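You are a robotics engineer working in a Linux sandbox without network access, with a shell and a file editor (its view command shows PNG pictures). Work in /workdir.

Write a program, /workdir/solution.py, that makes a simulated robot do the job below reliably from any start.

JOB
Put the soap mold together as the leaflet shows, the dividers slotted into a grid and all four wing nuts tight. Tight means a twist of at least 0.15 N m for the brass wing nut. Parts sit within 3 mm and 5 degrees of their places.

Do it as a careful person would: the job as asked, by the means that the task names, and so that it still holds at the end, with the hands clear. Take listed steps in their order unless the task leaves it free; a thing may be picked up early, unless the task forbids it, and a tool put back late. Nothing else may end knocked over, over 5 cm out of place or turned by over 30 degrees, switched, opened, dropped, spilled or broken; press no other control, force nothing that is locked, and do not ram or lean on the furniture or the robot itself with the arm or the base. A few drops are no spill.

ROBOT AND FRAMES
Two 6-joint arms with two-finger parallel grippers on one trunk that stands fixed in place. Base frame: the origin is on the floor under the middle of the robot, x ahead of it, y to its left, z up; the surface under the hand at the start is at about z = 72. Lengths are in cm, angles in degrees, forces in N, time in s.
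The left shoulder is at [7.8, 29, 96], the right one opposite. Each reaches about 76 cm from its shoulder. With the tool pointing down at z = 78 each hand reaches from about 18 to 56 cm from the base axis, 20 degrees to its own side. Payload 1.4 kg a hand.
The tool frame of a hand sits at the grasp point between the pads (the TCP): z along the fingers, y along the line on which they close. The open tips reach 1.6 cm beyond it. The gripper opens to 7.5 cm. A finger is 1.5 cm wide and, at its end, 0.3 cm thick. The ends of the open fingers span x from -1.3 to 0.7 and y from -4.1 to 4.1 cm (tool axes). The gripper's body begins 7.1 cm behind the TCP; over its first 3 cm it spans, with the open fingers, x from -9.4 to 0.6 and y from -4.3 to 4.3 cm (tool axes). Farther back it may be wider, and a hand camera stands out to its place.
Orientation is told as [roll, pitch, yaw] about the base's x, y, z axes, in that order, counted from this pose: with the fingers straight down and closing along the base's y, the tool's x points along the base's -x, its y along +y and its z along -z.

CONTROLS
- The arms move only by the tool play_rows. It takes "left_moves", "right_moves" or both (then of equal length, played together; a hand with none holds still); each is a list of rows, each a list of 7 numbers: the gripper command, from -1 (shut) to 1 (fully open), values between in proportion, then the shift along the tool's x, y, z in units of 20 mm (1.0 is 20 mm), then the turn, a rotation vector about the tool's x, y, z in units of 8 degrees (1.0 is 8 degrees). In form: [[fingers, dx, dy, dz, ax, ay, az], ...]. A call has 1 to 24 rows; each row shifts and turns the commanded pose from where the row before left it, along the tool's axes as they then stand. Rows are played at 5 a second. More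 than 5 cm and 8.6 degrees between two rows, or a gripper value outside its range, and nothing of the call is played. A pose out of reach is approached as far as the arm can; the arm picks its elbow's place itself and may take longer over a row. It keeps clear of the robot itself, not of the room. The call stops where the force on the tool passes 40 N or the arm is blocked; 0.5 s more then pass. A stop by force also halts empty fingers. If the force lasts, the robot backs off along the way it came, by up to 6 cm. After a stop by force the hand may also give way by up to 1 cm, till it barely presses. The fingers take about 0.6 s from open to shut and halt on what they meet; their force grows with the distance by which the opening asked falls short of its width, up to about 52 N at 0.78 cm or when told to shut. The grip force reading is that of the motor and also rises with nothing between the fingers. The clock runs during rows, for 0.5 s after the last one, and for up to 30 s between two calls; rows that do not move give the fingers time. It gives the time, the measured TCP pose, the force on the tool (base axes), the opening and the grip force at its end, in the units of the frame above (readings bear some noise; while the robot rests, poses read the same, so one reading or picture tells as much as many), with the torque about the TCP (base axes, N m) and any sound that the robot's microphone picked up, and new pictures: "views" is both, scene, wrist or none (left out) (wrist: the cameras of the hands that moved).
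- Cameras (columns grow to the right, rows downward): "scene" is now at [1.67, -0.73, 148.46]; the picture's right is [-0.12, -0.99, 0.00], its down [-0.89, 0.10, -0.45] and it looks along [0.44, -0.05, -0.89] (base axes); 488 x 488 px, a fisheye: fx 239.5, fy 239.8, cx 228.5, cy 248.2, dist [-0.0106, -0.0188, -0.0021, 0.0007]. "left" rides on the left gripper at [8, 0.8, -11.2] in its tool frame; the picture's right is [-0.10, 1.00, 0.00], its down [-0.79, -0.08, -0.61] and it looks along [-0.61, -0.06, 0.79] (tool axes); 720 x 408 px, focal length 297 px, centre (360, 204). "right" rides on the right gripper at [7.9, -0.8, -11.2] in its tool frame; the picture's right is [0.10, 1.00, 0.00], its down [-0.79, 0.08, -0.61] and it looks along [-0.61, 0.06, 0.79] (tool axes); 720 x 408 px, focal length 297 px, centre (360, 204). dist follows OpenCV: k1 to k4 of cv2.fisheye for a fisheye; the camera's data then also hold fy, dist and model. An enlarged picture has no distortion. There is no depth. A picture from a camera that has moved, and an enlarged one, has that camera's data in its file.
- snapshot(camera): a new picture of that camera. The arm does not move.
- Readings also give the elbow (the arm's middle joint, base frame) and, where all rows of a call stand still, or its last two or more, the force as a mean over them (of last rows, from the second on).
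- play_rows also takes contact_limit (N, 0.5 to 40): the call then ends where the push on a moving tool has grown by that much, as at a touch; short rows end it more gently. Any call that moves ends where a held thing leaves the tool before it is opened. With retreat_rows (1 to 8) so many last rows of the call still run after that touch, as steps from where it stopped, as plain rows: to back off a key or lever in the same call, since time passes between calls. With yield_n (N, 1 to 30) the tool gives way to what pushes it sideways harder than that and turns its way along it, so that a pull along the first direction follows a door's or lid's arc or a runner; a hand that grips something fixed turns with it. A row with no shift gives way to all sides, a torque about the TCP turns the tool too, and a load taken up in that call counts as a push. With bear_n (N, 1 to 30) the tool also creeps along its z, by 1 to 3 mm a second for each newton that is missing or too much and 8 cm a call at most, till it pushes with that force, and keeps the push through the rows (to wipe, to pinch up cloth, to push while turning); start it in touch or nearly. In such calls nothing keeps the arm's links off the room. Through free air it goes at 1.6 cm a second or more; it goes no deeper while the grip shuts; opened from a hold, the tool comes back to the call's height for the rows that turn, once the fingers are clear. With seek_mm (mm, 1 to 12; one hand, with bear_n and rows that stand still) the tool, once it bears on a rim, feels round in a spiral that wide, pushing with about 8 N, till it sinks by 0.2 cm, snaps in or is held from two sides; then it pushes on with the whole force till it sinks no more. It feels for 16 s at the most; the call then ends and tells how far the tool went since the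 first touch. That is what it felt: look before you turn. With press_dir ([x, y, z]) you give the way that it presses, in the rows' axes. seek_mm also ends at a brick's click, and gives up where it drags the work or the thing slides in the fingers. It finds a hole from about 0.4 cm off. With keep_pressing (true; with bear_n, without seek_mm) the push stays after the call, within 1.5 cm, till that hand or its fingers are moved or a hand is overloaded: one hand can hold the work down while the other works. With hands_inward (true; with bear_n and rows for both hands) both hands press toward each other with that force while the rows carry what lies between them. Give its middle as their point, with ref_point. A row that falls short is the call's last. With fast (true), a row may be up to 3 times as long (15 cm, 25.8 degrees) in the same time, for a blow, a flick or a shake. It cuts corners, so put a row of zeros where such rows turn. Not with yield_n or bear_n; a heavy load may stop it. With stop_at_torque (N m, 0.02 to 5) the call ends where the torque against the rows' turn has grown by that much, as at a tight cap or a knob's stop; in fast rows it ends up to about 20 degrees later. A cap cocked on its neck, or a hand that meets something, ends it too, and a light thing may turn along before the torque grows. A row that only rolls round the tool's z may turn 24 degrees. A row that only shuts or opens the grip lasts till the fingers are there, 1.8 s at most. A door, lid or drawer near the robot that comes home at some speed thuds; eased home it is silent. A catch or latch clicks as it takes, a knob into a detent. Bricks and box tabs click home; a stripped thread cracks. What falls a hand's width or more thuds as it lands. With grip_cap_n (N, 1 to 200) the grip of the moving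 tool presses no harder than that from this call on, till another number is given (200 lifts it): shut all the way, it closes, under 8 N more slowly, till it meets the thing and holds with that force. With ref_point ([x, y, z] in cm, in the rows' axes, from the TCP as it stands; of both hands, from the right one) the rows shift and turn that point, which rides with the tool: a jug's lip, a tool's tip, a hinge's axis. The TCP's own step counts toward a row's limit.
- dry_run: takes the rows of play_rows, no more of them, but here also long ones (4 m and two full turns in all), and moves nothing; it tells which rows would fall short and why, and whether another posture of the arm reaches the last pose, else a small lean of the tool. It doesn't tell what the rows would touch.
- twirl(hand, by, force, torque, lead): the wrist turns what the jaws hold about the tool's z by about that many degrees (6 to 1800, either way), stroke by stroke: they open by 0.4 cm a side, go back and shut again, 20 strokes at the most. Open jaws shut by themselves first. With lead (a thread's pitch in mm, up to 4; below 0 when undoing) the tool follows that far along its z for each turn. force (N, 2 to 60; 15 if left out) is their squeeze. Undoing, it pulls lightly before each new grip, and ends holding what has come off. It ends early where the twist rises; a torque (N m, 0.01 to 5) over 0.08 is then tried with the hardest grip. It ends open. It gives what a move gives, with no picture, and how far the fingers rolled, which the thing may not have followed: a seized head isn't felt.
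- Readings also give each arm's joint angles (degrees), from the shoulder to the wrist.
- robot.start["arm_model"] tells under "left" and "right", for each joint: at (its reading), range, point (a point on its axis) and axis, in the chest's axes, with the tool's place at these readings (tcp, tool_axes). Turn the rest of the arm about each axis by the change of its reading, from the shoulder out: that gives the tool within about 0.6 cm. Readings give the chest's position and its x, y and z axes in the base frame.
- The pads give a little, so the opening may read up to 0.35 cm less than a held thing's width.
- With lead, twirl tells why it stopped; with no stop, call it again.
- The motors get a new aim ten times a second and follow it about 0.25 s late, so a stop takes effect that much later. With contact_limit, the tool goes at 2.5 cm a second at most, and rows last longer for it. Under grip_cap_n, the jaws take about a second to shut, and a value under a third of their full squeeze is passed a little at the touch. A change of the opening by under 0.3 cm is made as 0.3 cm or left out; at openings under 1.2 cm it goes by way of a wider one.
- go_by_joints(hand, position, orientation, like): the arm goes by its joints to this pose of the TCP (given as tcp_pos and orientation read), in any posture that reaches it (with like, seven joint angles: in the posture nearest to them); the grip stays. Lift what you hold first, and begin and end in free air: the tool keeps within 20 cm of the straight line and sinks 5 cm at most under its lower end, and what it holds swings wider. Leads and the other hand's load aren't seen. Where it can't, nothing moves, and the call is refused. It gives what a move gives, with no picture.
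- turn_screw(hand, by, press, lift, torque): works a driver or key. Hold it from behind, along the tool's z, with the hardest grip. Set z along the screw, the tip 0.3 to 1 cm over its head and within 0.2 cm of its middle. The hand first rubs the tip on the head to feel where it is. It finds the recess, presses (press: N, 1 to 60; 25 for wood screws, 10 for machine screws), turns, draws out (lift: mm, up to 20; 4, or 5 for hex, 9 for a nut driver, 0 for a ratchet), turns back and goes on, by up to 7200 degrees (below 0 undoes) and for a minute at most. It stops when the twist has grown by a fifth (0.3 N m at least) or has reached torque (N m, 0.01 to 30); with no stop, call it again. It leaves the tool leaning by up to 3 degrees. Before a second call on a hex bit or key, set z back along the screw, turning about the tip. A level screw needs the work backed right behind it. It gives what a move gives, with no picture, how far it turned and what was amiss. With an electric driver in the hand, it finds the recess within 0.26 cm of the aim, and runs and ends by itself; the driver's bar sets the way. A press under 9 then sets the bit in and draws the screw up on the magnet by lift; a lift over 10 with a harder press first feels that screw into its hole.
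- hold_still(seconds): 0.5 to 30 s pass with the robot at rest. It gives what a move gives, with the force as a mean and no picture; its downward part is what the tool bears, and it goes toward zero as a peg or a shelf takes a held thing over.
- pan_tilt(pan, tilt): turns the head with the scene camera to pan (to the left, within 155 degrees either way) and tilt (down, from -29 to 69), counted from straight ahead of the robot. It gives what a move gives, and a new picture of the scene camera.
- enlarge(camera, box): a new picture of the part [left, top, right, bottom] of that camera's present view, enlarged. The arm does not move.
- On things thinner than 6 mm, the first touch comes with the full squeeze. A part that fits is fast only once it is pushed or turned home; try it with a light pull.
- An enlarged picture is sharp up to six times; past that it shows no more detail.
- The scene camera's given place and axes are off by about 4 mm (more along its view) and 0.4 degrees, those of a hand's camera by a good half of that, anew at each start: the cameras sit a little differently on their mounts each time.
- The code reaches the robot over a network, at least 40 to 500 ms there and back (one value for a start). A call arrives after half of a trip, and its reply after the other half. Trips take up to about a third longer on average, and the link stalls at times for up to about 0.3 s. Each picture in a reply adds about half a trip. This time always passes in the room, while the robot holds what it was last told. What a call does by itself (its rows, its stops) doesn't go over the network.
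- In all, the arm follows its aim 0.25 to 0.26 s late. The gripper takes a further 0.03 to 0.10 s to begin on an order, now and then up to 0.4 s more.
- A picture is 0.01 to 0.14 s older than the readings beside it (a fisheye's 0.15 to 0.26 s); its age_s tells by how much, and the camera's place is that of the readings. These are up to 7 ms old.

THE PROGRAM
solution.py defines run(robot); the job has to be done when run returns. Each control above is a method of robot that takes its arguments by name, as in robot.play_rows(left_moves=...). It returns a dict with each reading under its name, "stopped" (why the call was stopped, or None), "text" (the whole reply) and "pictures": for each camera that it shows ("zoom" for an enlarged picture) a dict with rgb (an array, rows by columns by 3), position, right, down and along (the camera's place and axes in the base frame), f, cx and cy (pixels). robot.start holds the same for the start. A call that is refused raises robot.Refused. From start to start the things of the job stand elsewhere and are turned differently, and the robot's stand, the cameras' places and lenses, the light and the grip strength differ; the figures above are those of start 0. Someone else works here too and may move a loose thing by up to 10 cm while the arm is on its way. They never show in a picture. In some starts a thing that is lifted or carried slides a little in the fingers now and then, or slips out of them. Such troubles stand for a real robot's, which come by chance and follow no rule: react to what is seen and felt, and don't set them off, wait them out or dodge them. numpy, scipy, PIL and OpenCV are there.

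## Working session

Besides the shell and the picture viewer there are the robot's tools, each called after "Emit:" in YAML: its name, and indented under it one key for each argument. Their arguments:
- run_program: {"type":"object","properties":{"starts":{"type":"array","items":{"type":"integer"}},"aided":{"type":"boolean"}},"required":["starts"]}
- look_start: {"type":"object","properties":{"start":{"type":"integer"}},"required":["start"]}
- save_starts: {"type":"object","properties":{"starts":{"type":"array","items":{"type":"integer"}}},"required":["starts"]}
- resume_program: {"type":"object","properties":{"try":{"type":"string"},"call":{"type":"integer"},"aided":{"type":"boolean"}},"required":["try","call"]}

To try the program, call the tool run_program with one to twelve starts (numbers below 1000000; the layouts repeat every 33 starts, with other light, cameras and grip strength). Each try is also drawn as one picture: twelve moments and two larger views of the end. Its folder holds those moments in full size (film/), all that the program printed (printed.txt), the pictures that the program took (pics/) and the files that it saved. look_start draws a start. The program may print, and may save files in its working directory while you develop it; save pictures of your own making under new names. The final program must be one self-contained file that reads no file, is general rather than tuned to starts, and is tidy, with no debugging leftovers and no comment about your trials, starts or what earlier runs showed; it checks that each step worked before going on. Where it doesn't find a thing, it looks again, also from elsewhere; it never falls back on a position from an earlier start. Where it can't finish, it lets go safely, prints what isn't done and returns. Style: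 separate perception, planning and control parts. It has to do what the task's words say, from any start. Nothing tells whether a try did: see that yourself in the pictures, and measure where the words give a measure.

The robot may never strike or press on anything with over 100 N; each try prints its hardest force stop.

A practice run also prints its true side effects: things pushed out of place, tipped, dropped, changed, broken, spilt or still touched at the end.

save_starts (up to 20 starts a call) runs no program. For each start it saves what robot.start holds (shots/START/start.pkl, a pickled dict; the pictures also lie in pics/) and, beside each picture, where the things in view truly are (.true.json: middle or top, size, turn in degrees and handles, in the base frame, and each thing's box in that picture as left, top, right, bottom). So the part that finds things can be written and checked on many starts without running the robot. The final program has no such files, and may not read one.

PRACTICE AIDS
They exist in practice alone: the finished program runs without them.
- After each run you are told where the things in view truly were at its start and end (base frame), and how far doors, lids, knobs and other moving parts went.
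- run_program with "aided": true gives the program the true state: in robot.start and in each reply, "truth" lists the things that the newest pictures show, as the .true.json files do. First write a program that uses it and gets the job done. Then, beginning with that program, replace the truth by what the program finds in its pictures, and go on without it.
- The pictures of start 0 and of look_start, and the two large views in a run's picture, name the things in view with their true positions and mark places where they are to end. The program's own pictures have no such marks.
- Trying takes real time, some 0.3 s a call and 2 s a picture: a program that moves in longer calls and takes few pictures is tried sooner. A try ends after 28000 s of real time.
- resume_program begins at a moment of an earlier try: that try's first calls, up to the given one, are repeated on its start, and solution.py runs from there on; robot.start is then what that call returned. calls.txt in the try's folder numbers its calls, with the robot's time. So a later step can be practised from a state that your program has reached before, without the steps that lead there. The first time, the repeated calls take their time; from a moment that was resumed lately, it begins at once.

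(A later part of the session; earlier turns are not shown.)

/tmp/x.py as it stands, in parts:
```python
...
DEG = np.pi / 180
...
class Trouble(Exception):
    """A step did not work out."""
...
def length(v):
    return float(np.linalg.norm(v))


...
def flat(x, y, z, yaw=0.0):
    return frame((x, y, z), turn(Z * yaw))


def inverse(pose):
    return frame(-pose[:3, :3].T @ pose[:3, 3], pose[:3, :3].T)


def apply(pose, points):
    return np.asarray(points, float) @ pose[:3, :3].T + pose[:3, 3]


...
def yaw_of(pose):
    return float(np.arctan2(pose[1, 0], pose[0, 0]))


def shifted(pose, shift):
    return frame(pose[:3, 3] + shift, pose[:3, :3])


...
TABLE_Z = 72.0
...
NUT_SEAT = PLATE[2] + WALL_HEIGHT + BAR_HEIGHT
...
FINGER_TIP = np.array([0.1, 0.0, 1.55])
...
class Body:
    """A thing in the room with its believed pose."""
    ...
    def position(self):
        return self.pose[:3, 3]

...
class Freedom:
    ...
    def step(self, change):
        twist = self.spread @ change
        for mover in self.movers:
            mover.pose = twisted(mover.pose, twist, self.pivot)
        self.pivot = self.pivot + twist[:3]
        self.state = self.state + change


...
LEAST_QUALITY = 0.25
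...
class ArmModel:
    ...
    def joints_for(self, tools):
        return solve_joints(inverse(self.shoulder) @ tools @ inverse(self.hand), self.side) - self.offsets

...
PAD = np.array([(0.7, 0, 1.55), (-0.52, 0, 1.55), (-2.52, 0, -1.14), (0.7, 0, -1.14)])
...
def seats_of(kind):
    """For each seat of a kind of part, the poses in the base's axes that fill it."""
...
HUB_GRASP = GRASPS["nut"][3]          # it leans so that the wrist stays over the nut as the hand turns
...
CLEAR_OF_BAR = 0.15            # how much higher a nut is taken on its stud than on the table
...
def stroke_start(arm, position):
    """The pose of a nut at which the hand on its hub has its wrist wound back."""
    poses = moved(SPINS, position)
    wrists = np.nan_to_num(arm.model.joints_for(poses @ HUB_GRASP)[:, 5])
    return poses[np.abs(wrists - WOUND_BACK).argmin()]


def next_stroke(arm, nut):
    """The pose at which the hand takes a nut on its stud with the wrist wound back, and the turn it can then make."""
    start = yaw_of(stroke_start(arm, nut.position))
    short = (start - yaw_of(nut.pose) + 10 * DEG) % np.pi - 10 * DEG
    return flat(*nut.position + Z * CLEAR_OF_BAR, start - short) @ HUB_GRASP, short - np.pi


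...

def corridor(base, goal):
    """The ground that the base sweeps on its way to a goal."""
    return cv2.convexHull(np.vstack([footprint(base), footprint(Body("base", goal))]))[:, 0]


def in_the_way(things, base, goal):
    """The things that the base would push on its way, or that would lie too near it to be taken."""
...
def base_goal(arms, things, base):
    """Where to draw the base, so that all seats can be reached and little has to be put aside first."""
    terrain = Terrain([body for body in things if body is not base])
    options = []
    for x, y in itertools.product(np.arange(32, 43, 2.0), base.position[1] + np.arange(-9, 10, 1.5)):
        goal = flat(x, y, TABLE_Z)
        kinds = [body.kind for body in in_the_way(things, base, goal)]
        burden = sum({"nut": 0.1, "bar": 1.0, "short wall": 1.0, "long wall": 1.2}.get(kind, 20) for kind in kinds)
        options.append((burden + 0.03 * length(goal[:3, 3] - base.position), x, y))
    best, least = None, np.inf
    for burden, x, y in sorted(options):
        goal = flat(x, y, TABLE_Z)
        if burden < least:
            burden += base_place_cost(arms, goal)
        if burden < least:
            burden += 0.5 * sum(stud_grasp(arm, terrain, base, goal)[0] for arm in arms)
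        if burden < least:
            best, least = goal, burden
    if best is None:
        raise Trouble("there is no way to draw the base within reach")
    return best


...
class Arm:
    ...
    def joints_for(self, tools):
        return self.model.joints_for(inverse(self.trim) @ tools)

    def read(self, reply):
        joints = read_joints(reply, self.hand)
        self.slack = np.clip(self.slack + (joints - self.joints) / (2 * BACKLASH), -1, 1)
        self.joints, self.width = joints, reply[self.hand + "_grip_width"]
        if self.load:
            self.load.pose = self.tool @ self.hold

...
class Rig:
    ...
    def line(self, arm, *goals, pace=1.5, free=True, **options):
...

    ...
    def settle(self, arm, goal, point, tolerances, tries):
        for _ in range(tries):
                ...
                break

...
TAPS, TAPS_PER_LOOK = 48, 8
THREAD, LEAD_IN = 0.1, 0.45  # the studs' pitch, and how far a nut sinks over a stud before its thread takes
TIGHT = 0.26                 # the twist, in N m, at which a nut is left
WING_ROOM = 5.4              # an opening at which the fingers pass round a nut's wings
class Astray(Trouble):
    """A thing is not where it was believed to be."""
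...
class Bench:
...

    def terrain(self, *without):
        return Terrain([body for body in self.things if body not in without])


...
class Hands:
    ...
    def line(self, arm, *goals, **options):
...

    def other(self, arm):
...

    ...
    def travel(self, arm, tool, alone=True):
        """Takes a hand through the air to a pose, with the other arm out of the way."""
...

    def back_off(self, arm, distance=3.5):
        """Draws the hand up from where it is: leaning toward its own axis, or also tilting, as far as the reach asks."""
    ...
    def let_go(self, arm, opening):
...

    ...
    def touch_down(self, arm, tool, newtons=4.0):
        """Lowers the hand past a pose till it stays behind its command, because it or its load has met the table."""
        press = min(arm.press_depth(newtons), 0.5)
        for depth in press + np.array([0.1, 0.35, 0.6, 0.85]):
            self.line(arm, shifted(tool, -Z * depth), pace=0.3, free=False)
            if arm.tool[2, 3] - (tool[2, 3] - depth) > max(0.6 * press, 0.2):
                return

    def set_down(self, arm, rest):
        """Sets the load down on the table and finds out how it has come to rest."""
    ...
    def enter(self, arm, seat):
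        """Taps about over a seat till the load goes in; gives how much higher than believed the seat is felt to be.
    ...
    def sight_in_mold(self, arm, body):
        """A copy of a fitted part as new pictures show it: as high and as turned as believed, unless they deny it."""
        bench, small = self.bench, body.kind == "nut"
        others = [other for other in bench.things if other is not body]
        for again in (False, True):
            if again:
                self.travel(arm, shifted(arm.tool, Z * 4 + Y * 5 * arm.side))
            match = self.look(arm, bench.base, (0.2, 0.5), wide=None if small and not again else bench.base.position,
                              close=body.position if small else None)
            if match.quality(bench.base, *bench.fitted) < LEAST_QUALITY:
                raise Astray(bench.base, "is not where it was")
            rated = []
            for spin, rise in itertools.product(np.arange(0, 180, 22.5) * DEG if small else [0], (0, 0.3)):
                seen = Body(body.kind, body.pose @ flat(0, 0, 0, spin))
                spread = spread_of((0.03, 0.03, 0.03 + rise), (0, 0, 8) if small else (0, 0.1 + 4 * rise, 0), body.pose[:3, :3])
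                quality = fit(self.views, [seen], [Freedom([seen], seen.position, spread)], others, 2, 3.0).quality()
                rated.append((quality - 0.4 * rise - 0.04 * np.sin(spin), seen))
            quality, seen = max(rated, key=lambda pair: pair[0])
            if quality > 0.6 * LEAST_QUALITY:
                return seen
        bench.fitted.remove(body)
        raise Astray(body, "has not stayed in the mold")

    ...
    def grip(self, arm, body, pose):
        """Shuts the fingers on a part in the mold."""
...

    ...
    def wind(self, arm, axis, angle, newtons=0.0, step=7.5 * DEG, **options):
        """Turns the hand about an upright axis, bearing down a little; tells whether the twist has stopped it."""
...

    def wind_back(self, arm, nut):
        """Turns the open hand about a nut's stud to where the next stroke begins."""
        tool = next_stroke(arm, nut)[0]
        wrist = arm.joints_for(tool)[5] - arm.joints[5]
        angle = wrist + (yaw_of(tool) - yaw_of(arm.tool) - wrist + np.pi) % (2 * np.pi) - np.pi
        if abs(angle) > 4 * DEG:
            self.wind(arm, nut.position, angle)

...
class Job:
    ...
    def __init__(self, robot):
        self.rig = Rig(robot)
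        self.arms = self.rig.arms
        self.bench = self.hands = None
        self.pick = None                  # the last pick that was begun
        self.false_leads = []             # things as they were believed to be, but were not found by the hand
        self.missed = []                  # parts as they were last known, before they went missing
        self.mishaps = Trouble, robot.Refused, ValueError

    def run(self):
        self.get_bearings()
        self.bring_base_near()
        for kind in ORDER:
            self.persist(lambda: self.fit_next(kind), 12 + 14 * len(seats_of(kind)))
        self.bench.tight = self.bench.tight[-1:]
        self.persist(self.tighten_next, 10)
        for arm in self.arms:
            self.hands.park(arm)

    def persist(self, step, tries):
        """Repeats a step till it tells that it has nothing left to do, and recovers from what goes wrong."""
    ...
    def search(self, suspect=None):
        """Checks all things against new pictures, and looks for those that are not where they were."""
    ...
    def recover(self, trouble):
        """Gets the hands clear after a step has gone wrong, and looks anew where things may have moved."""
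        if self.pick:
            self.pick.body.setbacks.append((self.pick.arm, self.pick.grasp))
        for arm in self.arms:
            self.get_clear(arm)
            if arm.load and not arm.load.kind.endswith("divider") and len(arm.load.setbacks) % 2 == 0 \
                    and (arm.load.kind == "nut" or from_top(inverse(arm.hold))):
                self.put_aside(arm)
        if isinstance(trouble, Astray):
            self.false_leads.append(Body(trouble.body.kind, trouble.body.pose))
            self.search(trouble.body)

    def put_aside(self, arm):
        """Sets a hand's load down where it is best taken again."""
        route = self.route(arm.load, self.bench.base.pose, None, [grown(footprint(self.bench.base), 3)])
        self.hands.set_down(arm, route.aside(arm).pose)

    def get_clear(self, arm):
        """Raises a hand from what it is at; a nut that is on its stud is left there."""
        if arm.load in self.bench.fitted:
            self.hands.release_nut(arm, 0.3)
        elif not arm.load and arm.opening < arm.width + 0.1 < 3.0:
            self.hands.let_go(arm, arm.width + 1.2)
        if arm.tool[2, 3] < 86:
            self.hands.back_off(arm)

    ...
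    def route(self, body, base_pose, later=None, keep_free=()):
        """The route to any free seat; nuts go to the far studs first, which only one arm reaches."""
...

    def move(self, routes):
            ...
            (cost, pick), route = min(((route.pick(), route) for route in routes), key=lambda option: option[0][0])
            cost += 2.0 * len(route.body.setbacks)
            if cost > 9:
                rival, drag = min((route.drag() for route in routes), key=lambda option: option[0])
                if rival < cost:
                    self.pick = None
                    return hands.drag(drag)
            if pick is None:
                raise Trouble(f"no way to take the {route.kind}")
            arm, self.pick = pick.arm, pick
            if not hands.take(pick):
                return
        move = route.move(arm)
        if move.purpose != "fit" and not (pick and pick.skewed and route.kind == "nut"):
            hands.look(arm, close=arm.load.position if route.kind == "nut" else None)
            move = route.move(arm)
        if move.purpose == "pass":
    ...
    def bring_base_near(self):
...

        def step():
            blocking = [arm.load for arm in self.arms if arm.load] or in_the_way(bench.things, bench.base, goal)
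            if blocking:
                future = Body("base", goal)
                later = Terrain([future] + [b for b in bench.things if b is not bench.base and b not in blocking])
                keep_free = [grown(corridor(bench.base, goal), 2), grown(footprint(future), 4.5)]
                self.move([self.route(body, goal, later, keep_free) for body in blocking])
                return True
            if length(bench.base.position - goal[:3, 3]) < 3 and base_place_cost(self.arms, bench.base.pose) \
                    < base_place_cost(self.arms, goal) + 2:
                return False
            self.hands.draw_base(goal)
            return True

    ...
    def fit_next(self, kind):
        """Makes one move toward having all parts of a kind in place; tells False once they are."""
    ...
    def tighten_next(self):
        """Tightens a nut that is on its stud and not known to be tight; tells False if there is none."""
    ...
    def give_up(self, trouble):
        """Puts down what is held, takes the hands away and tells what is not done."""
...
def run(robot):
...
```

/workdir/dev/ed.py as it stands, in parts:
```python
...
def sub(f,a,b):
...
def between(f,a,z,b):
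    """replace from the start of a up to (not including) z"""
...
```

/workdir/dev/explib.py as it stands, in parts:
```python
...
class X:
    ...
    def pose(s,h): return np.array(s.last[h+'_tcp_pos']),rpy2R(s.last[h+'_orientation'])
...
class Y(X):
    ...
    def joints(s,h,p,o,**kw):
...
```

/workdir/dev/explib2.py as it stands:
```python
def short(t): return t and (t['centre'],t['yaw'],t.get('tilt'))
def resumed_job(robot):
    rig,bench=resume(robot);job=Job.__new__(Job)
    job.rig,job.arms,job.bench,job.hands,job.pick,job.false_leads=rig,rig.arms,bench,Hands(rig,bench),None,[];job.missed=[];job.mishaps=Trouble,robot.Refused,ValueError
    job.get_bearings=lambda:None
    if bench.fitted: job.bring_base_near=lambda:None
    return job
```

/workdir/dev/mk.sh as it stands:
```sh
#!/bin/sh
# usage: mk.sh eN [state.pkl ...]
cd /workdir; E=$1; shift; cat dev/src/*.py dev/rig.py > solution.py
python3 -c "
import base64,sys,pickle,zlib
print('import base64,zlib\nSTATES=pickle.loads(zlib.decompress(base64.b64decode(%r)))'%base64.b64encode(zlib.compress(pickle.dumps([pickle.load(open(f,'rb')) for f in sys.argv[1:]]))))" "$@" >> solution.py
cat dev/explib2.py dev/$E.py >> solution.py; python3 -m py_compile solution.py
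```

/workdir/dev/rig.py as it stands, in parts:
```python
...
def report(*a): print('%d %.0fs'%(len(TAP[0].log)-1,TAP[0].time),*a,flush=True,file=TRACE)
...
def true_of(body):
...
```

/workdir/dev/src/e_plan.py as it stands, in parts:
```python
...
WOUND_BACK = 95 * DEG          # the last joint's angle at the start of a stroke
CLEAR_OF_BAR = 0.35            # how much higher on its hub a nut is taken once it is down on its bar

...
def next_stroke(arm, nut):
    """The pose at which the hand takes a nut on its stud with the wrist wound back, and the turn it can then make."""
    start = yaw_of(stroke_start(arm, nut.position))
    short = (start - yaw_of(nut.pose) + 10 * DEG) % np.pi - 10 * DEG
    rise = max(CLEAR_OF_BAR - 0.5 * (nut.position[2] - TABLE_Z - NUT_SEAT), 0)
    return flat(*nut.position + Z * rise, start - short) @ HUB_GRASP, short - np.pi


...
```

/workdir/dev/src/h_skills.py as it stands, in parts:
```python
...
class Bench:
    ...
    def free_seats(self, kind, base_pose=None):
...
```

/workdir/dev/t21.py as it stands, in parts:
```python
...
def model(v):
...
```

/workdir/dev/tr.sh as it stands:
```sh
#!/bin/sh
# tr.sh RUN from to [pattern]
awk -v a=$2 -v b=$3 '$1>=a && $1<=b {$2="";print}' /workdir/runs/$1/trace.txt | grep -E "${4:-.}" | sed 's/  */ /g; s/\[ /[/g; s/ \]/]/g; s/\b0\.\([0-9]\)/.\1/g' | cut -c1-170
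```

```bash
cd /workdir; cat > dev/t72.py <<'E'
import pickle,sys,numpy as np,io,contextlib
src=''.join(open('/workdir/dev/src/'+f).read() for f in sorted(__import__('os').listdir('/workdir/dev/src')) if f.endswith('.py'))
exec(src);report=lambda *a:None
st=pickle.load(open('runs/051_start111/state_0013_calibrated.pkl','rb'))
for k,p in st['things']: print(k,p[:3,3].round(1),round(yaw_of(p)/DEG))
E
python3 dev/t72.py; sed -n '1,40p' dev/lib.py
```

```text
green rack [ 45.  -19.5  72. ] 5
green divider [ 45.5 -25.8  75. ] 5
green divider [ 45.2 -21.6  75. ] 5
green divider [ 44.8 -17.4  75. ] 5
green divider [ 44.5 -13.2  75. ] 5
white rack [47.  43.4 72. ] 2
white divider [47.1 41.3 75. ] 2
white divider [46.9 45.5 75. ] 2
base [55.4  8.4 72. ] 0
leaflet [73.1  7.6 72. ] -1
long wall [53.4 34.  74.5] 0
long wall [53.1 28.4 74.5] -6
short wall [ 70.3 -20.   74.5] 14
short wall [ 55.9 -23.2  74.5] -96
bar [48.6 51.8 72.6] 0
bar [ 31.3 -31.5  72.6] 100
nut [ 28.5 -18.7  72.8] 130
nut [38.3  1.6 72.8] -15
nut [36.2 29.3 73.1] -20
nut [69.7  9.  72.7] -95
import glob,pickle,json,sys,time,os
_src=''.join(open(f).read() for f in sorted(glob.glob('/workdir/dev/src/*.py')))
open('/tmp/_built.py','w').write(_src)
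exec(compile(_src,'/tmp/_built.py','exec'))
np.set_printoptions(precision=2,suppress=True,linewidth=200)
KIND={'long mold wall':'long wall','short mold wall':'short wall','dark clamp bar':'bar','long white divider':'white divider','short green divider':'green divider'}
def nut_lying(c,yaw):
    ax=np.array([np.cos(yaw),np.sin(yaw),0]); return frame(np.array([c[0],c[1],72.75])-0.95*ax,np.column_stack([np.cross(Z,ax),Z,ax]))
def truth_bodies(T):
    out=[]
    for t in T:
        c=t['centre'];y=t['yaw']*DEG
        if t['name'] in KIND: out.append(Body(KIND[t['name']],flat(*c,y)))
        elif 'nut' in t['name']: out.append(Body('nut',nut_lying(c,y-np.pi/2)))
        elif 'base' in t['name']: out.append(Body('base',flat(c[0],c[1],72,y+np.pi/2)))
        elif 'narrow' in t['name']: out.append(Body('white rack',flat(c[0],c[1],72,y+np.pi/2)))
        elif 'wide' in t['name']: out.append(Body('green rack',flat(c[0],c[1],72,y+np.pi/2)))
    return out
def overlay(view,targets,scenery=(),k=2,gap=4.0,score=True):
    im=cv2.resize(view.rgb.astype(np.uint8)[...,::-1],None,fx=k,fy=k,interpolation=cv2.INTER_CUBIC)
    e=Edges(view,targets,scenery,gap)
    if len(e.owner):
        s=e.scores(1).max(1)
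        for p,q in zip(e.pixels,s):
            c=tuple(int(v) for v in np.rint(((p+.5)*k-.5)*16))
            cv2.circle(im,c,14 if k>1 else 8,(0,int(255*min(1,q*2)),int(255*min(1,2-2*q))) if score else (255,0,255),-1,cv2.LINE_AA,4)
    return im
sys.path.insert(0,'/workdir/dev')
from mont import mont
def start0():
    L=pickle.load(open('/workdir/runs/008_start0/log.pkl','rb'))
    B=[b for b in truth_bodies(L[0][2]['truth'])]
    return B+[Body('base',flat(55,-2,72)),Body('white rack',flat(49.5,31.6,72,2*DEG)),Body('green rack',flat(46.2,-27.2,72,5*DEG))]

def read_tool(r,h): return frame(r[h+'_tcp_pos'],tool_rotation(r[h+'_orientation']))
def wrist_view(r,h,key=None):
    return View(r['pictures'][key or h],blockers=gripper_bodies(read_tool(r,h),r[h+'_grip_width']))
def tw(a,b): return twist_between(a,b)*[1,1,1,57.3,57.3,57.3]
def draw_layout(things,title='',k=3.0,extra=()):
    W,H=int(150*k),int(92*k)
```

```bash
cd /workdir; ls runs/051_start53/look_08[89]* runs/051_start53/look_0902* runs/051_start61/look_09[3-7]*; python3 - <<'E'
import pickle,numpy as np
for s,a,b in ((53,874,903),(61,936,999)):
    L=pickle.load(open(f'runs/051_start{s}/log.pkl','rb'));last=None
    for i in range(a,min(b,len(L))):
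        n,kw,r,_=L[i]
        t=[(x['centre'],x['yaw'],x.get('tilt')) for x in r.get('truth',[]) if 'nut' in x['name']]
        if t and t!=last: print(s,i,t);last=t
        if n=='play_rows' and i<a+10:
            h='left' if 'left_moves' in kw else 'right';print('  ',i,h,len(kw[h+'_moves']),r[h+'_tcp_pos'],r[h+'_orientation'],r[h+'_grip_width'],(r['stopped'] or '')[:50],r.get('sound'))
E
```

```text
runs/051_start53/look_0889_0.jpg
runs/051_start53/look_0889_1.jpg
runs/051_start53/look_0893_0.jpg
runs/051_start53/look_0893_1.jpg
runs/051_start53/look_0893_2.jpg
runs/051_start53/look_0902_0.jpg
runs/051_start53/look_0902_1.jpg
runs/051_start61/look_0934_0.jpg
runs/051_start61/look_0934_1.jpg
runs/051_start61/look_0938_0.jpg
runs/051_start61/look_0938_1.jpg
runs/051_start61/look_0953_0.jpg
runs/051_start61/look_0953_1.jpg
runs/051_start61/look_0957_0.jpg
runs/051_start61/look_0957_1.jpg
runs/051_start61/look_0957_2.jpg
runs/051_start61/look_0963_0.jpg
runs/051_start61/look_0965_0.jpg
runs/051_start61/look_0967_0.jpg
runs/051_start61/look_0970_0.jpg
runs/051_start61/look_0974_0.jpg
runs/051_start61/look_0974_1.jpg
53 874 [([27.5, 9.2, 81.5], -129.0, 0), ([44.3, -13.7, 81.5], -93.0, 0), ([27.1, -13.4, 81.5], -70.0, 0)]
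   874 left 1 [27.65, 8.79, 82.99] [3.3, -13.6, -132.5] 1.36  None
   875 left 1 [27.53, 8.69, 82.97] [3.1, -13.9, -132.5] 5.36  None
   876 left 24 [26.88, 8.02, 82.91] [-1.9, -16.3, 34.7] 5.36  None
   877 left 2 [26.83, 7.94, 82.81] [-2.1, -15.6, 49.0] 5.36  None
   878 left 1 [27.04, 8.0, 83.08] [-2.5, -16.4, 48.8] 5.36  None
   879 left 1 [27.01, 8.02, 83.27] [-2.5, -16.3, 48.6] 1.34  None
53 880 [([27.5, 9.3, 81.5], -147.0, 0), ([44.3, -13.7, 81.5], -93.0, 0), ([27.1, -13.3, 81.5], -70.0, 0)]
   880 left 24 [27.29, 7.78, 83.67] [-2.2, -18.7, 6.4] 0.0 stopped in row 7 (left hand): the held thing left  None
   881 left 1 [27.38, 7.45, 83.73] [-3.1, -18.7, 6.7] 1.19  None
   882 left 3 [26.95, 7.66, 87.12] [-3.1, -18.8, 6.9] 1.2  None
   883 left 22 [13.99, 55.51, 97.16] [0.1, 0.6, 59.9] 1.2  None
53 884 [([27.5, 9.3, 81.5], -147.0, 0), ([44.3, -13.7, 81.5], -93.0, 0), ([44.7, 8.9, 81.5], 31.0, 0), ([27.1, -13.3, 81.5], -70.0, 0)]
53 886 [([27.5, 9.3, 81.5], -147.0, 0), ([44.3, -13.7, 81.5], -93.0, 0), ([27.1, -13.3, 81.5], -70.0, 0)]
53 888 [([27.5, 9.3, 81.5], -147.0, 0), ([44.3, -13.7, 81.5], -93.0, 0), ([44.7, 8.9, 81.5], 31.0, 0), ([27.1, -13.3, 81.5], -70.0, 0)]
53 902 [([27.5, 9.3, 81.5], -147.0, 0), ([44.3, -13.7, 81.5], -93.0, 0), ([44.7, 8.9, 81.5], 31.0, 0)]
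61 936 [([43.1, 14.4, 81.5], 39.0, 0), ([25.9, 14.4, 81.5], -46.0, 0), ([25.9, -8.2, 81.5], -178.0, 0)]
   936 right 24 [43.07, -8.7, 85.26] [1.8, -13.3, 85.6] 5.38  None
61 937 [([43.1, 14.4, 81.5], 39.0, 0), ([43.1, -8.2, 81.5], -95.0, 0), ([25.9, 14.4, 81.5], -46.0, 0), ([25.9, -8.2, 81.5], -178.0, 0)]
   939 right 5 [43.23, -8.8, 82.98] [0.9, -13.1, 87.5] 5.38  None
   940 right 1 [43.27, -8.76, 82.96] [0.6, -13.0, 87.7] 5.38  None
   941 right 1 [43.24, -8.85, 82.88] [0.7, -13.0, 87.6] 5.38  None
   942 right 1 [43.24, -8.84, 82.9] [0.6, -12.9, 88.0] 5.38  None
   943 right 1 [43.27, -8.93, 82.9] [0.6, -13.0, 87.9] 1.37  None
61 944 [([43.0, 14.3, 81.5], 39.0, 0), ([42.9, -8.3, 81.5], -95.0, 0), ([25.8, 14.4, 81.5], -47.0, 0), ([25.7, -8.2, 81.5], -178.0, 0)]
   944 right 19 [43.46, -8.87, 83.54] [-0.9, -13.5, 68.0] 0.0 stopped in row 3 (right hand): the held thing left None
   945 right 1 [43.48, -8.89, 83.54] [-0.9, -13.5, 68.0] 1.2  None
61 963 [([42.9, -8.3, 81.5], -95.0, 0), ([25.8, 14.4, 81.5], -47.0, 0), ([25.7, -8.2, 81.5], -178.0, 0)]
61 965 [([42.9, -8.3, 81.5], -95.0, 0), ([25.7, -8.2, 81.5], -178.0, 0)]
61 967 [([43.0, 14.3, 81.5], 39.0, 0), ([42.9, -8.3, 81.5], -95.0, 0), ([25.7, -8.2, 81.5], -178.0, 0)]
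61 974 [([43.0, 14.3, 81.5], 39.0, 0), ([42.9, -8.3, 81.5], -95.0, 0)]
61 978 [([43.0, 14.3, 81.5], 37.0, 0), ([42.9, -8.3, 81.5], -95.0, 0)]
61 986 [([43.0, 14.3, 81.5], 37.0, 0), ([42.9, -8.3, 81.5], -95.0, 0), ([25.8, 14.4, 81.5], -47.0, 0), ([25.7, -8.2, 81.5], -178.0, 0)]
61 990 [([43.0, 14.3, 81.5], 37.0, 0), ([42.9, -8.3, 81.5], -95.0, 0), ([25.8, 14.4, 81.5], -47.0, 0), ([25.7, -8.2, 81.5], 180.0, 0)]
61 994 [([43.0, 14.3, 81.5], 37.0, 0), ([42.9, -8.3, 81.5], -95.0, 0), ([25.7, -8.2, 81.5], 180.0, 0)]
```

```bash
cd /workdir; python3 - <<'E'
import cv2,numpy as np
f=['051_start53/look_0902_0','051_start53/look_0902_1','051_start53/look_0889_1','051_start61/look_0970_0']
im=[cv2.resize(cv2.imread('runs/%s.jpg'%x),(600,340)) for x in f]
cv2.imwrite('/tmp/m.png',np.vstack([np.hstack(im[:2]),np.hstack(im[2:])]))
E
```

```text
(no output)
```

View /tmp/m.png

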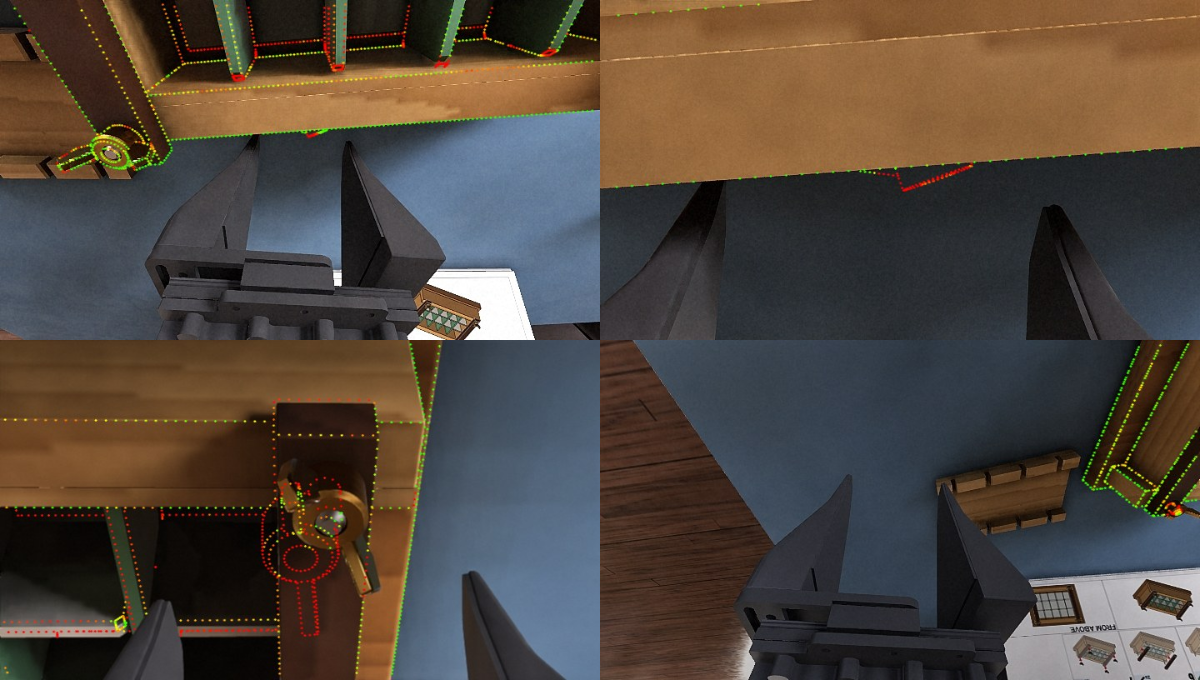

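```bash
cd /workdir/dev; python3 - <<'E'
import glob,numpy as np
q=[max(float(x) for x in l.split('[')[1].split(']')[0].split()) for f in glob.glob('../runs/051_*/trace.txt') for l in open(f) if ' seen [' in l and len(l.split('[')[1].split(']')[0].split())==8]
print(len(q),np.sort(q)[:16].round(2),np.median(q))
E
grep -n "^LEAST_QUALITY" src/*.py; grep -n "release_nut\|touch_down" src/*.py
cat > p.py <<'E'
from ed import *
sub('e','''    rise = max(CLEAR_OF_BAR - 0.5 * (nut.position[2] - TABLE_Z - NUT_SEAT), 0)
    return flat(*nut.position + Z * rise, start - short) @ HUB_GRASP, short - np.pi
''','''    return flat(*nut.position + Z * (CLEAR_OF_BAR - 0.5 * height_on_stud(nut)), start - short) @ HUB_GRASP, short - np.pi


def bar_touch(arm, nut, base):
    """The pose at which one of the open fingers, round a nut on its stud, stands on the bar."""
    start = yaw_of(stroke_start(arm, nut.position))
    tool = flat(0, 0, 0, start - (start - yaw_of(base.pose) - np.pi / 2) % np.pi) @ HUB_GRASP
    return shifted(tool, nut.position - Z * height_on_stud(nut) - lowest_corner(tool))
''')
sub('e','''def next_stroke(arm, nut):''','''def height_on_stud(nut):
    return float(nut.position[2] - TABLE_Z - NUT_SEAT)


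def lowest_corner(tool):
    """The lowest point of the shut fingers."""
    return min(apply(tool, PAD), key=lambda corner: corner[2])


def next_stroke(arm, nut):''')
sub('e','CLEAR_OF_BAR = 0.35  ','CLEAR_OF_BAR = 0.14  ')
sub('e','''def corridor(base, goal):''','''BURDENS = {"nut": 0.1, "bar": 1.0, "short wall": 1.0, "long wall": 1.2}      # of putting such a part aside


def corridor(base, goal):''')
sub('e','''sum({"nut": 0.1, "bar": 1.0, "short wall": 1.0, "long wall": 1.2}.get(kind, 20) for kind in kinds)''','''sum(BURDENS.get(kind, 20) for kind in kinds)''')

sub('h','''    def terrain(self, *without):''','''    def nearest_stud(self, point):
        """Where a nut sits on the stud that is nearest to a point."""
        return min((apply(self.base.pose, seat[0][:3, 3]) for seat in seats_of("nut")), key=lambda place: length(place - point))

    def put_on_stud(self, nut, height):
        """Notes that a nut is on the stud nearest to it, at about a height over its seat."""
        nut.pose = flat(*self.nearest_stud(nut.position) + Z * np.clip(height, 0, THREAD_START), yaw_of(nut.pose))
        if nut not in self.fitted:
            self.fitted.append(nut)

    def terrain(self, *without):''')
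sub('h','''THREAD, LEAD_IN = 0.1, 0.45  # the studs' pitch, and how far a nut sinks over a stud before its thread takes
''','''THREAD = 0.1                 # the studs' pitch
THREAD_START = 0.55          # how high a nut is over its seat once its thread has taken
''')
sub('h','''        """Lowers the hand past a pose till it stays behind its command, because it or its load has met the table."""''',
'''        """Lowers the hand past a pose till it stays behind its command; tells whether it or its load has met something."""''')
sub('h','''            if arm.tool[2, 3] - (tool[2, 3] - depth) > max(0.6 * press, 0.2):
                return
''','''            if arm.tool[2, 3] - (tool[2, 3] - depth) > max(0.6 * press, 0.2):
                return True
        return False
''')
sub('h','''            if quality > 0.6 * LEAST_QUALITY:
                return seen''','''            if quality > (1 if small else 0.6) * LEAST_QUALITY:
                return seen''')
between('h','    def wind_back(self, arm, nut):',None,'''    def swing_to(self, arm, nut, tool):
        """Brings the open hand to a nut's stud, and turns it about the stud till it is turned as in a pose."""
        arm.opening = WING_ROOM
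        if length((arm.tool[:3, 3] - tool[:3, 3]) * (1, 1, 0.4)) > 2.0:
            self.travel(arm, shifted(tool, Z * 2.8))
        wrist = arm.joints_for(tool)[5] - arm.joints[5]
        angle = wrist + (yaw_of(tool) - yaw_of(arm.tool) - wrist + np.pi) % (2 * np.pi) - np.pi
        if abs(angle) > 4 * DEG:
            self.wind(arm, nut.position, angle)

    def sight_nut(self, arm, nut):
        """Finds out how a nut stands on its stud; gives its height over its seat."""
        nut.pose = self.sight_in_mold(arm, nut).pose
        height = height_on_stud(nut)
        self.bench.put_on_stud(nut, height)
        return height

    def feel_bar(self, arm, nut):
        """Sets a fingertip on the bar beside a nut; gives how much higher the hand is than its arm's model says."""
        self.swing_to(arm, nut, bar_touch(arm, nut, self.bench.base))
        self.sight_nut(arm, nut)
        tool = bar_touch(arm, nut, self.bench.base)
        self.line(arm, shifted(tool, Z * 0.6), pace=0.8)
        if not self.touch_down(arm, tool, 2.5):
            raise Trouble("a bar is not felt where it is seen")
        error = TABLE_Z + NUT_SEAT - lowest_corner(arm.model.tool(arm.true_joints))[2]
        report("  bar felt", round(error, 2), round(TABLE_Z + NUT_SEAT - lowest_corner(arm.tool)[2], 2))
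        self.line(arm, shifted(arm.tool, Z * 0.7), pace=0.8)
        return error

    def regrip(self, arm, nut, error, look):
        """Takes a nut on its stud by the hub, with the wrist wound back; gives the turn that a stroke can make.

        The hand's height goes by the felt error of its arm's model, since its camera says little about it.
        """
        self.swing_to(arm, nut, next_stroke(arm, nut)[0])
        if look:
            self.sight_nut(arm, nut)
            self.swing_to(arm, nut, next_stroke(arm, nut)[0])
        arm.trim = shifted(arm.trim, Z * (arm.model.tool(arm.true_joints)[2, 3] + error - arm.tool[2, 3]))
        tool, angle = next_stroke(arm, nut)
        if length(arm.tool[:3, 3] - tool[:3, 3]) > 1.0:
            self.line(arm, tool, pace=0.8)
        self.rig.settle(arm, tool, FINGER_TIP, [0.15, 0.2, 0.08] + [2 * DEG] * 3, 4)
        if look: report("  grips at", round(lowest_corner(arm.tool)[2] - TABLE_Z - NUT_SEAT, 2), round(height_on_stud(nut), 2))   # DEV
        self.grip(arm, nut, nut.pose)
        return angle

    def release_nut(self, arm, nut, height):
        """Lets go of a nut that is on a stud, at about a height over its seat."""
        self.let_go(arm, WING_ROOM)
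        self.bench.put_on_stud(nut, height)

    def start_nut(self, arm, goal):
        """Brings the held nut onto a stud's thread."""
        self.enter(arm, inverse(self.bench.base.pose) @ goal)
        self.release_nut(arm, arm.load, THREAD_START)

    def stroke(self, arm, nut, angle):
        """Turns a held nut down by an angle and lets go; tells whether it has resisted, and again when tried slowly."""
        axis, height, yaw = nut.position.copy(), height_on_stud(nut), yaw_of(arm.tool)
        try:
            return self.wind(arm, axis, angle, stop_at_torque=TIGHT) \\
                and self.wind(arm, axis, -16 * DEG, step=1.5 * DEG, stop_at_torque=TIGHT)
        except Astray:
            raise Trouble("the fingers have slid off a nut on its stud") from None
        finally:
            turned = (yaw - yaw_of(arm.tool) + 0.2) % (2 * np.pi) - 0.2
            self.release_nut(arm, nut, height - THREAD * turned / (2 * np.pi))

    def tighten(self, arm, nut):
        """Turns a nut down by half turns till it is tight, and checks that it sits on its bar."""
        error = self.feel_bar(arm, nut)
        for number in range(24):
            if self.stroke(arm, nut, self.regrip(arm, nut, error, look=number % 4 == 0)):
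                report("  stroke", number, true_of(nut) and true_of(nut)["foot_top_z"])
                self.back_off(arm, 2.5)
                if self.sight_nut(arm, nut) > 0.3:
                    raise Trouble("a nut binds before it is down on its bar")
                return
        raise Trouble("a nut does not come tight")

''')
sub('i','''        self.persist(self.tighten_next, 10)
''','''        self.persist(lambda: self.fit_next("nut"), 30)
''')
sub('i','Trouble, robot.Refused, ValueError','Trouble, robot.Refused, ValueError, LookupError, ArithmeticError')
sub('i','''        if isinstance(trouble, Astray):
            self.false_leads.append(Body(trouble.body.kind, trouble.body.pose))
            self.search(trouble.body)
''','''        if isinstance(trouble, Astray):
            body = trouble.body
            if self.may_be_on_stud(body):
                self.bench.put_on_stud(body, height_on_stud(body))
            self.false_leads.append(Body(body.kind, body.pose))
            if body.kind != "nut" or body not in self.bench.fitted:
                self.search(body)

    def may_be_on_stud(self, body):
        """A nut that was lost at a free stud is first looked for there."""
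        stud = self.bench.nearest_stud(body.position)
        return body.kind == "nut" and length(stud - body.position) < 2.5 and not any(
            other.kind == "nut" and length(other.position - stud) < 1 for other in self.bench.fitted + self.false_leads)
''')
sub('i','''        """Raises a hand from what it is at; a nut that is on its stud is left there."""
        if arm.load in self.bench.fitted:
            self.hands.release_nut(arm, 0.3)
        elif not arm.load and''','''        """Raises a hand from what it is at."""
        if not arm.load and''')
sub('i','''                raise Trouble(f"no way to take the {route.kind}")''','''                raise Astray(route.body, "cannot be taken where it seems to be")''')
sub('i','''        def step():
            blocking = [arm.load for arm in self.arms if arm.load] or in_the_way(bench.things, bench.base, goal)
''','''        def step():
            nonlocal goal
            if any(body.kind not in BURDENS for body in in_the_way(bench.things, bench.base, goal)):
                goal = base_goal(self.arms, bench.things, bench.base)
            blocking = [arm.load for arm in self.arms if arm.load] \\
                or [body for body in in_the_way(bench.things, bench.base, goal) if body.kind in BURDENS]
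''')
E
python3 p.py; cd ..; python3 dev/final.py /tmp/x.py; grep -n "LEAD_IN" dev/src/*.py
```

```text
256 [0.11 0.11 0.13 0.14 0.14 0.17 0.2  0.35 0.35 0.36 0.37 0.38 0.39 0.39
 0.39 0.39] 0.5
src/c_vision2.py:320:LEAST_QUALITY = 0.25
src/h_skills.py:256:            self.touch_down(arm, tool, 1.5)
src/h_skills.py:274:    def touch_down(self, arm, tool, newtons=4.0):
src/h_skills.py:289:        self.touch_down(arm, tool)
src/h_skills.py:319:        self.touch_down(arm, tool, 2.5)
src/h_skills.py:620:    def release_nut(self, arm, height):
src/h_skills.py:633:        self.release_nut(arm, HANDLING["nut"].level - LEAD_IN - THREAD / 2)
src/h_skills.py:645:            self.release_nut(arm, axis[2] - TABLE_Z - NUT_SEAT - THREAD * turned / (2 * np.pi))
src/i_job.py:195:            self.hands.release_nut(arm, 0.3)
never used: []
undefined: set()
suspect words: [] lines 3551 longest 131
```

```bash
cd /workdir; cat > dev/e32.py <<'E'
def go(robot):
    MAX_CALLS[0]=700;MAX_WALL[0]=1500
    job=resumed_job(robot);bench=job.bench
    for seat in bench.free_seats('nut'):
        nut=Body('nut',seat[0]);bench.things.append(nut);bench.put_on_stud(nut,0.55)
        try: job.tighten_next();print('accepted an empty stud')
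        except Astray as e: print('ok',e)
        bench.things.remove(nut)
    try: job.run();print('DONE')
    except Trouble as e: job.give_up(e)
E
sh dev/mk.sh e32 runs/040_start40/state_0636_tight.pkl
```

```text
(no output)
```

Emit:
resume_program:
  try: "040_start40"
  call: 636
  aided: true

```text
start 40: the program ran to its end; ended at 1855 s after 343 calls; force stops 0; side effects: none; picture: runs/052_start40/film.png
truly, at the start (base frame, cm): long mold wall middle [54.3, 12.9, 74.5], turned 6.0 degrees; short mold wall middle [61.0, -35.8, 74.5], turned -109.0 degrees; dark clamp bar middle [47.4, -53.3, 72.6], turned 32.0 degrees; long mold wall middle [55.2, 18.6, 74.5], turned 3.0 degrees; short mold wall middle [70.3, -32.6, 74.5], turned -93.0 degrees; dark clamp bar middle [64.8, 43.5, 72.6], turned -142.0 degrees; long white divider middle [54.5, 29.9, 75.0], turned 2.0 degrees; long white divider middle [54.7, 25.7, 75.0], turned 2.0 degrees; short green divider middle [44.5, -28.3, 75.0], turned 3.0 degrees; short green divider middle [44.7, -32.5, 75.0], turned 3.0 degrees; short green divider middle [44.9, -36.7, 75.0], turned 3.0 degrees; short green divider middle [45.1, -40.9, 75.0], turned 3.0 degrees; brass wing nut middle [32.4, 5.6, 72.7], turned 128.0 degrees; brass wing nut middle [36.9, -1.7, 72.7], turned -93.0 degrees; brass wing nut middle [39.3, 4.5, 72.7], turned 54.0 degrees; brass wing nut middle [44.0, 5.9, 72.7], turned 102.0 degrees
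truly, at the end (base frame, cm): long mold wall middle [27.7, -5.6, 76.9], turned 90.0 degrees; short mold wall middle [35.9, -17.0, 76.9], turned 180.0 degrees; dark clamp bar middle [36.0, -17.0, 80.0], turned 0.0 degrees; long mold wall middle [44.4, -5.7, 76.9], turned -90.0 degrees; dark clamp bar middle [36.0, 5.6, 80.0], turned 180.0 degrees; long white divider middle [38.4, -5.7, 76.6], turned -90.0 degrees; long white divider middle [33.5, -5.7, 76.6], turned -90.0 degrees; short green divider middle [35.9, 0.8, 76.6], turned 0.0 degrees; short green divider middle [35.9, -3.6, 76.6], turned 0.0 degrees; short green divider middle [35.9, -7.9, 76.6], turned 0.0 degrees; short green divider middle [35.9, -12.2, 76.6], turned 0.0 degrees; brass wing nut middle [44.6, -17.0, 81.5], turned -97.0 degrees; brass wing nut middle [27.5, 5.7, 81.5], turned -156.0 degrees; brass wing nut middle [44.7, 5.6, 81.5], turned -150.0 degrees; turner motor middle [48.0, 69.5, 75.8], turned -90.0 degrees; wide divider holder middle [44.7, -34.0, 73.0], turned -87.0 degrees
ok the nut has not stayed in the mold
ok the nut has not stayed in the mold
DONE
wall 934 s, cpu 80 s, 344 calls
```

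```bash
cd /workdir; sh dev/tr.sh 052_start40 0 999 "seen|felt|touch|grips|stroke|TROUBLE|catch" | sed 's/\[\([^]]*\)\]$//' | cut -c1-90 | head -60
```

```text
5 seen [.07 .06 .04 .06 .05 .05 .07 .05] .02 -5 90
9 seen [.08 .06 .05 .04 .06 .08 .07 .07] -.01 -68 27
14 seen [.08 .07 .09 .09 .06 .06 .05 .07] .0 64 32
18 seen [.08 .06 .08 .07 .05 .04 .06 .07] .0 9 -23
40 catch False .54 .05
45 seen [.41 .39 .28 .22 .21 .2 .22 .38] -.08 3 2
47 touch .54 -.04 
47 bar felt -.07 .04
51 seen [.54 .41 .24 .24 .25 .26 .25 .53] -.0 -1 0
53 grips at .68 .47
80 seen [.54 .31 .24 .24 .25 .25 .28 .52] .0 -3 0
84 grips at .5 .27
112 seen [.54 .4 .22 .2 .22 .23 .26 .53] -.0 -1 1
114 grips at .4 .07
139 stroke 11 
142 seen [.37 .37 .28 .22 .21 .22 .21 .22] -.01 21 0
154 touch .6 -.19 
191 catch False .74 .07
196 seen [.52 .51 .29 .25 .23 .28 .31 .39] -.02 0 0
198 touch .43 .1 
198 bar felt -.05 -.1
202 seen [.59 .45 .27 .25 .25 .29 .29 .58] -.0 0 0
204 grips at .63 .53
232 seen [.51 .38 .29 .25 .24 .23 .27 .37] .0 1 0
233 grips at .5 .34
261 seen [.47 .34 .27 .24 .23 .2 .22 .46] -.0 -1 0
262 grips at .43 .14
284 stroke 11 
287 seen [.33 .44 .42 .22 .22 .23 .24 .28] .0 22 0
290 seen [.52 .51 .46 .29 .3 .28 .29 .31] -.0 21 -1
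292 touch .6 .14 
292 bar felt -.13 -.14
296 seen [.51 .49 .29 .26 .24 .26 .31 .34] -.01 0 -1
298 grips at .44 -.0
302 stroke 0 
305 seen [.5 .5 .39 .25 .25 .24 .24 .28] -.01 23 0
310 seen [.28 .34 .26 .2 .19 .17 .2 .22] -.07 19 -1
312 touch .6 -.03 
312 bar felt -.19 .03
316 seen [.52 .5 .28 .21 .22 .22 .25 .37] -.0 1 0
318 grips at .31 -.0
322 stroke 0 
325 seen [.41 .4 .39 .08 .07 .05 .18 .13] -.09 21 0
328 seen [.4 .38 .22 .2 .17 .18 .21 .38] -.08 1 2
330 touch .54 .04 
330 bar felt -.12 -.04
334 seen [.51 .38 .21 .21 .23 .23 .29 .5] -.0 0 1
335 grips at .4 -.0
339 stroke 0 
342 seen [.35 .33 .23 .23 .2 .2 .22 .22] -.01 21 -1
```

```bash
cd /workdir; rm -rf dev/bak/src_053; cp -r dev/src dev/bak/src_053; sh dev/mk.sh e22
```

```text
(no output)
```

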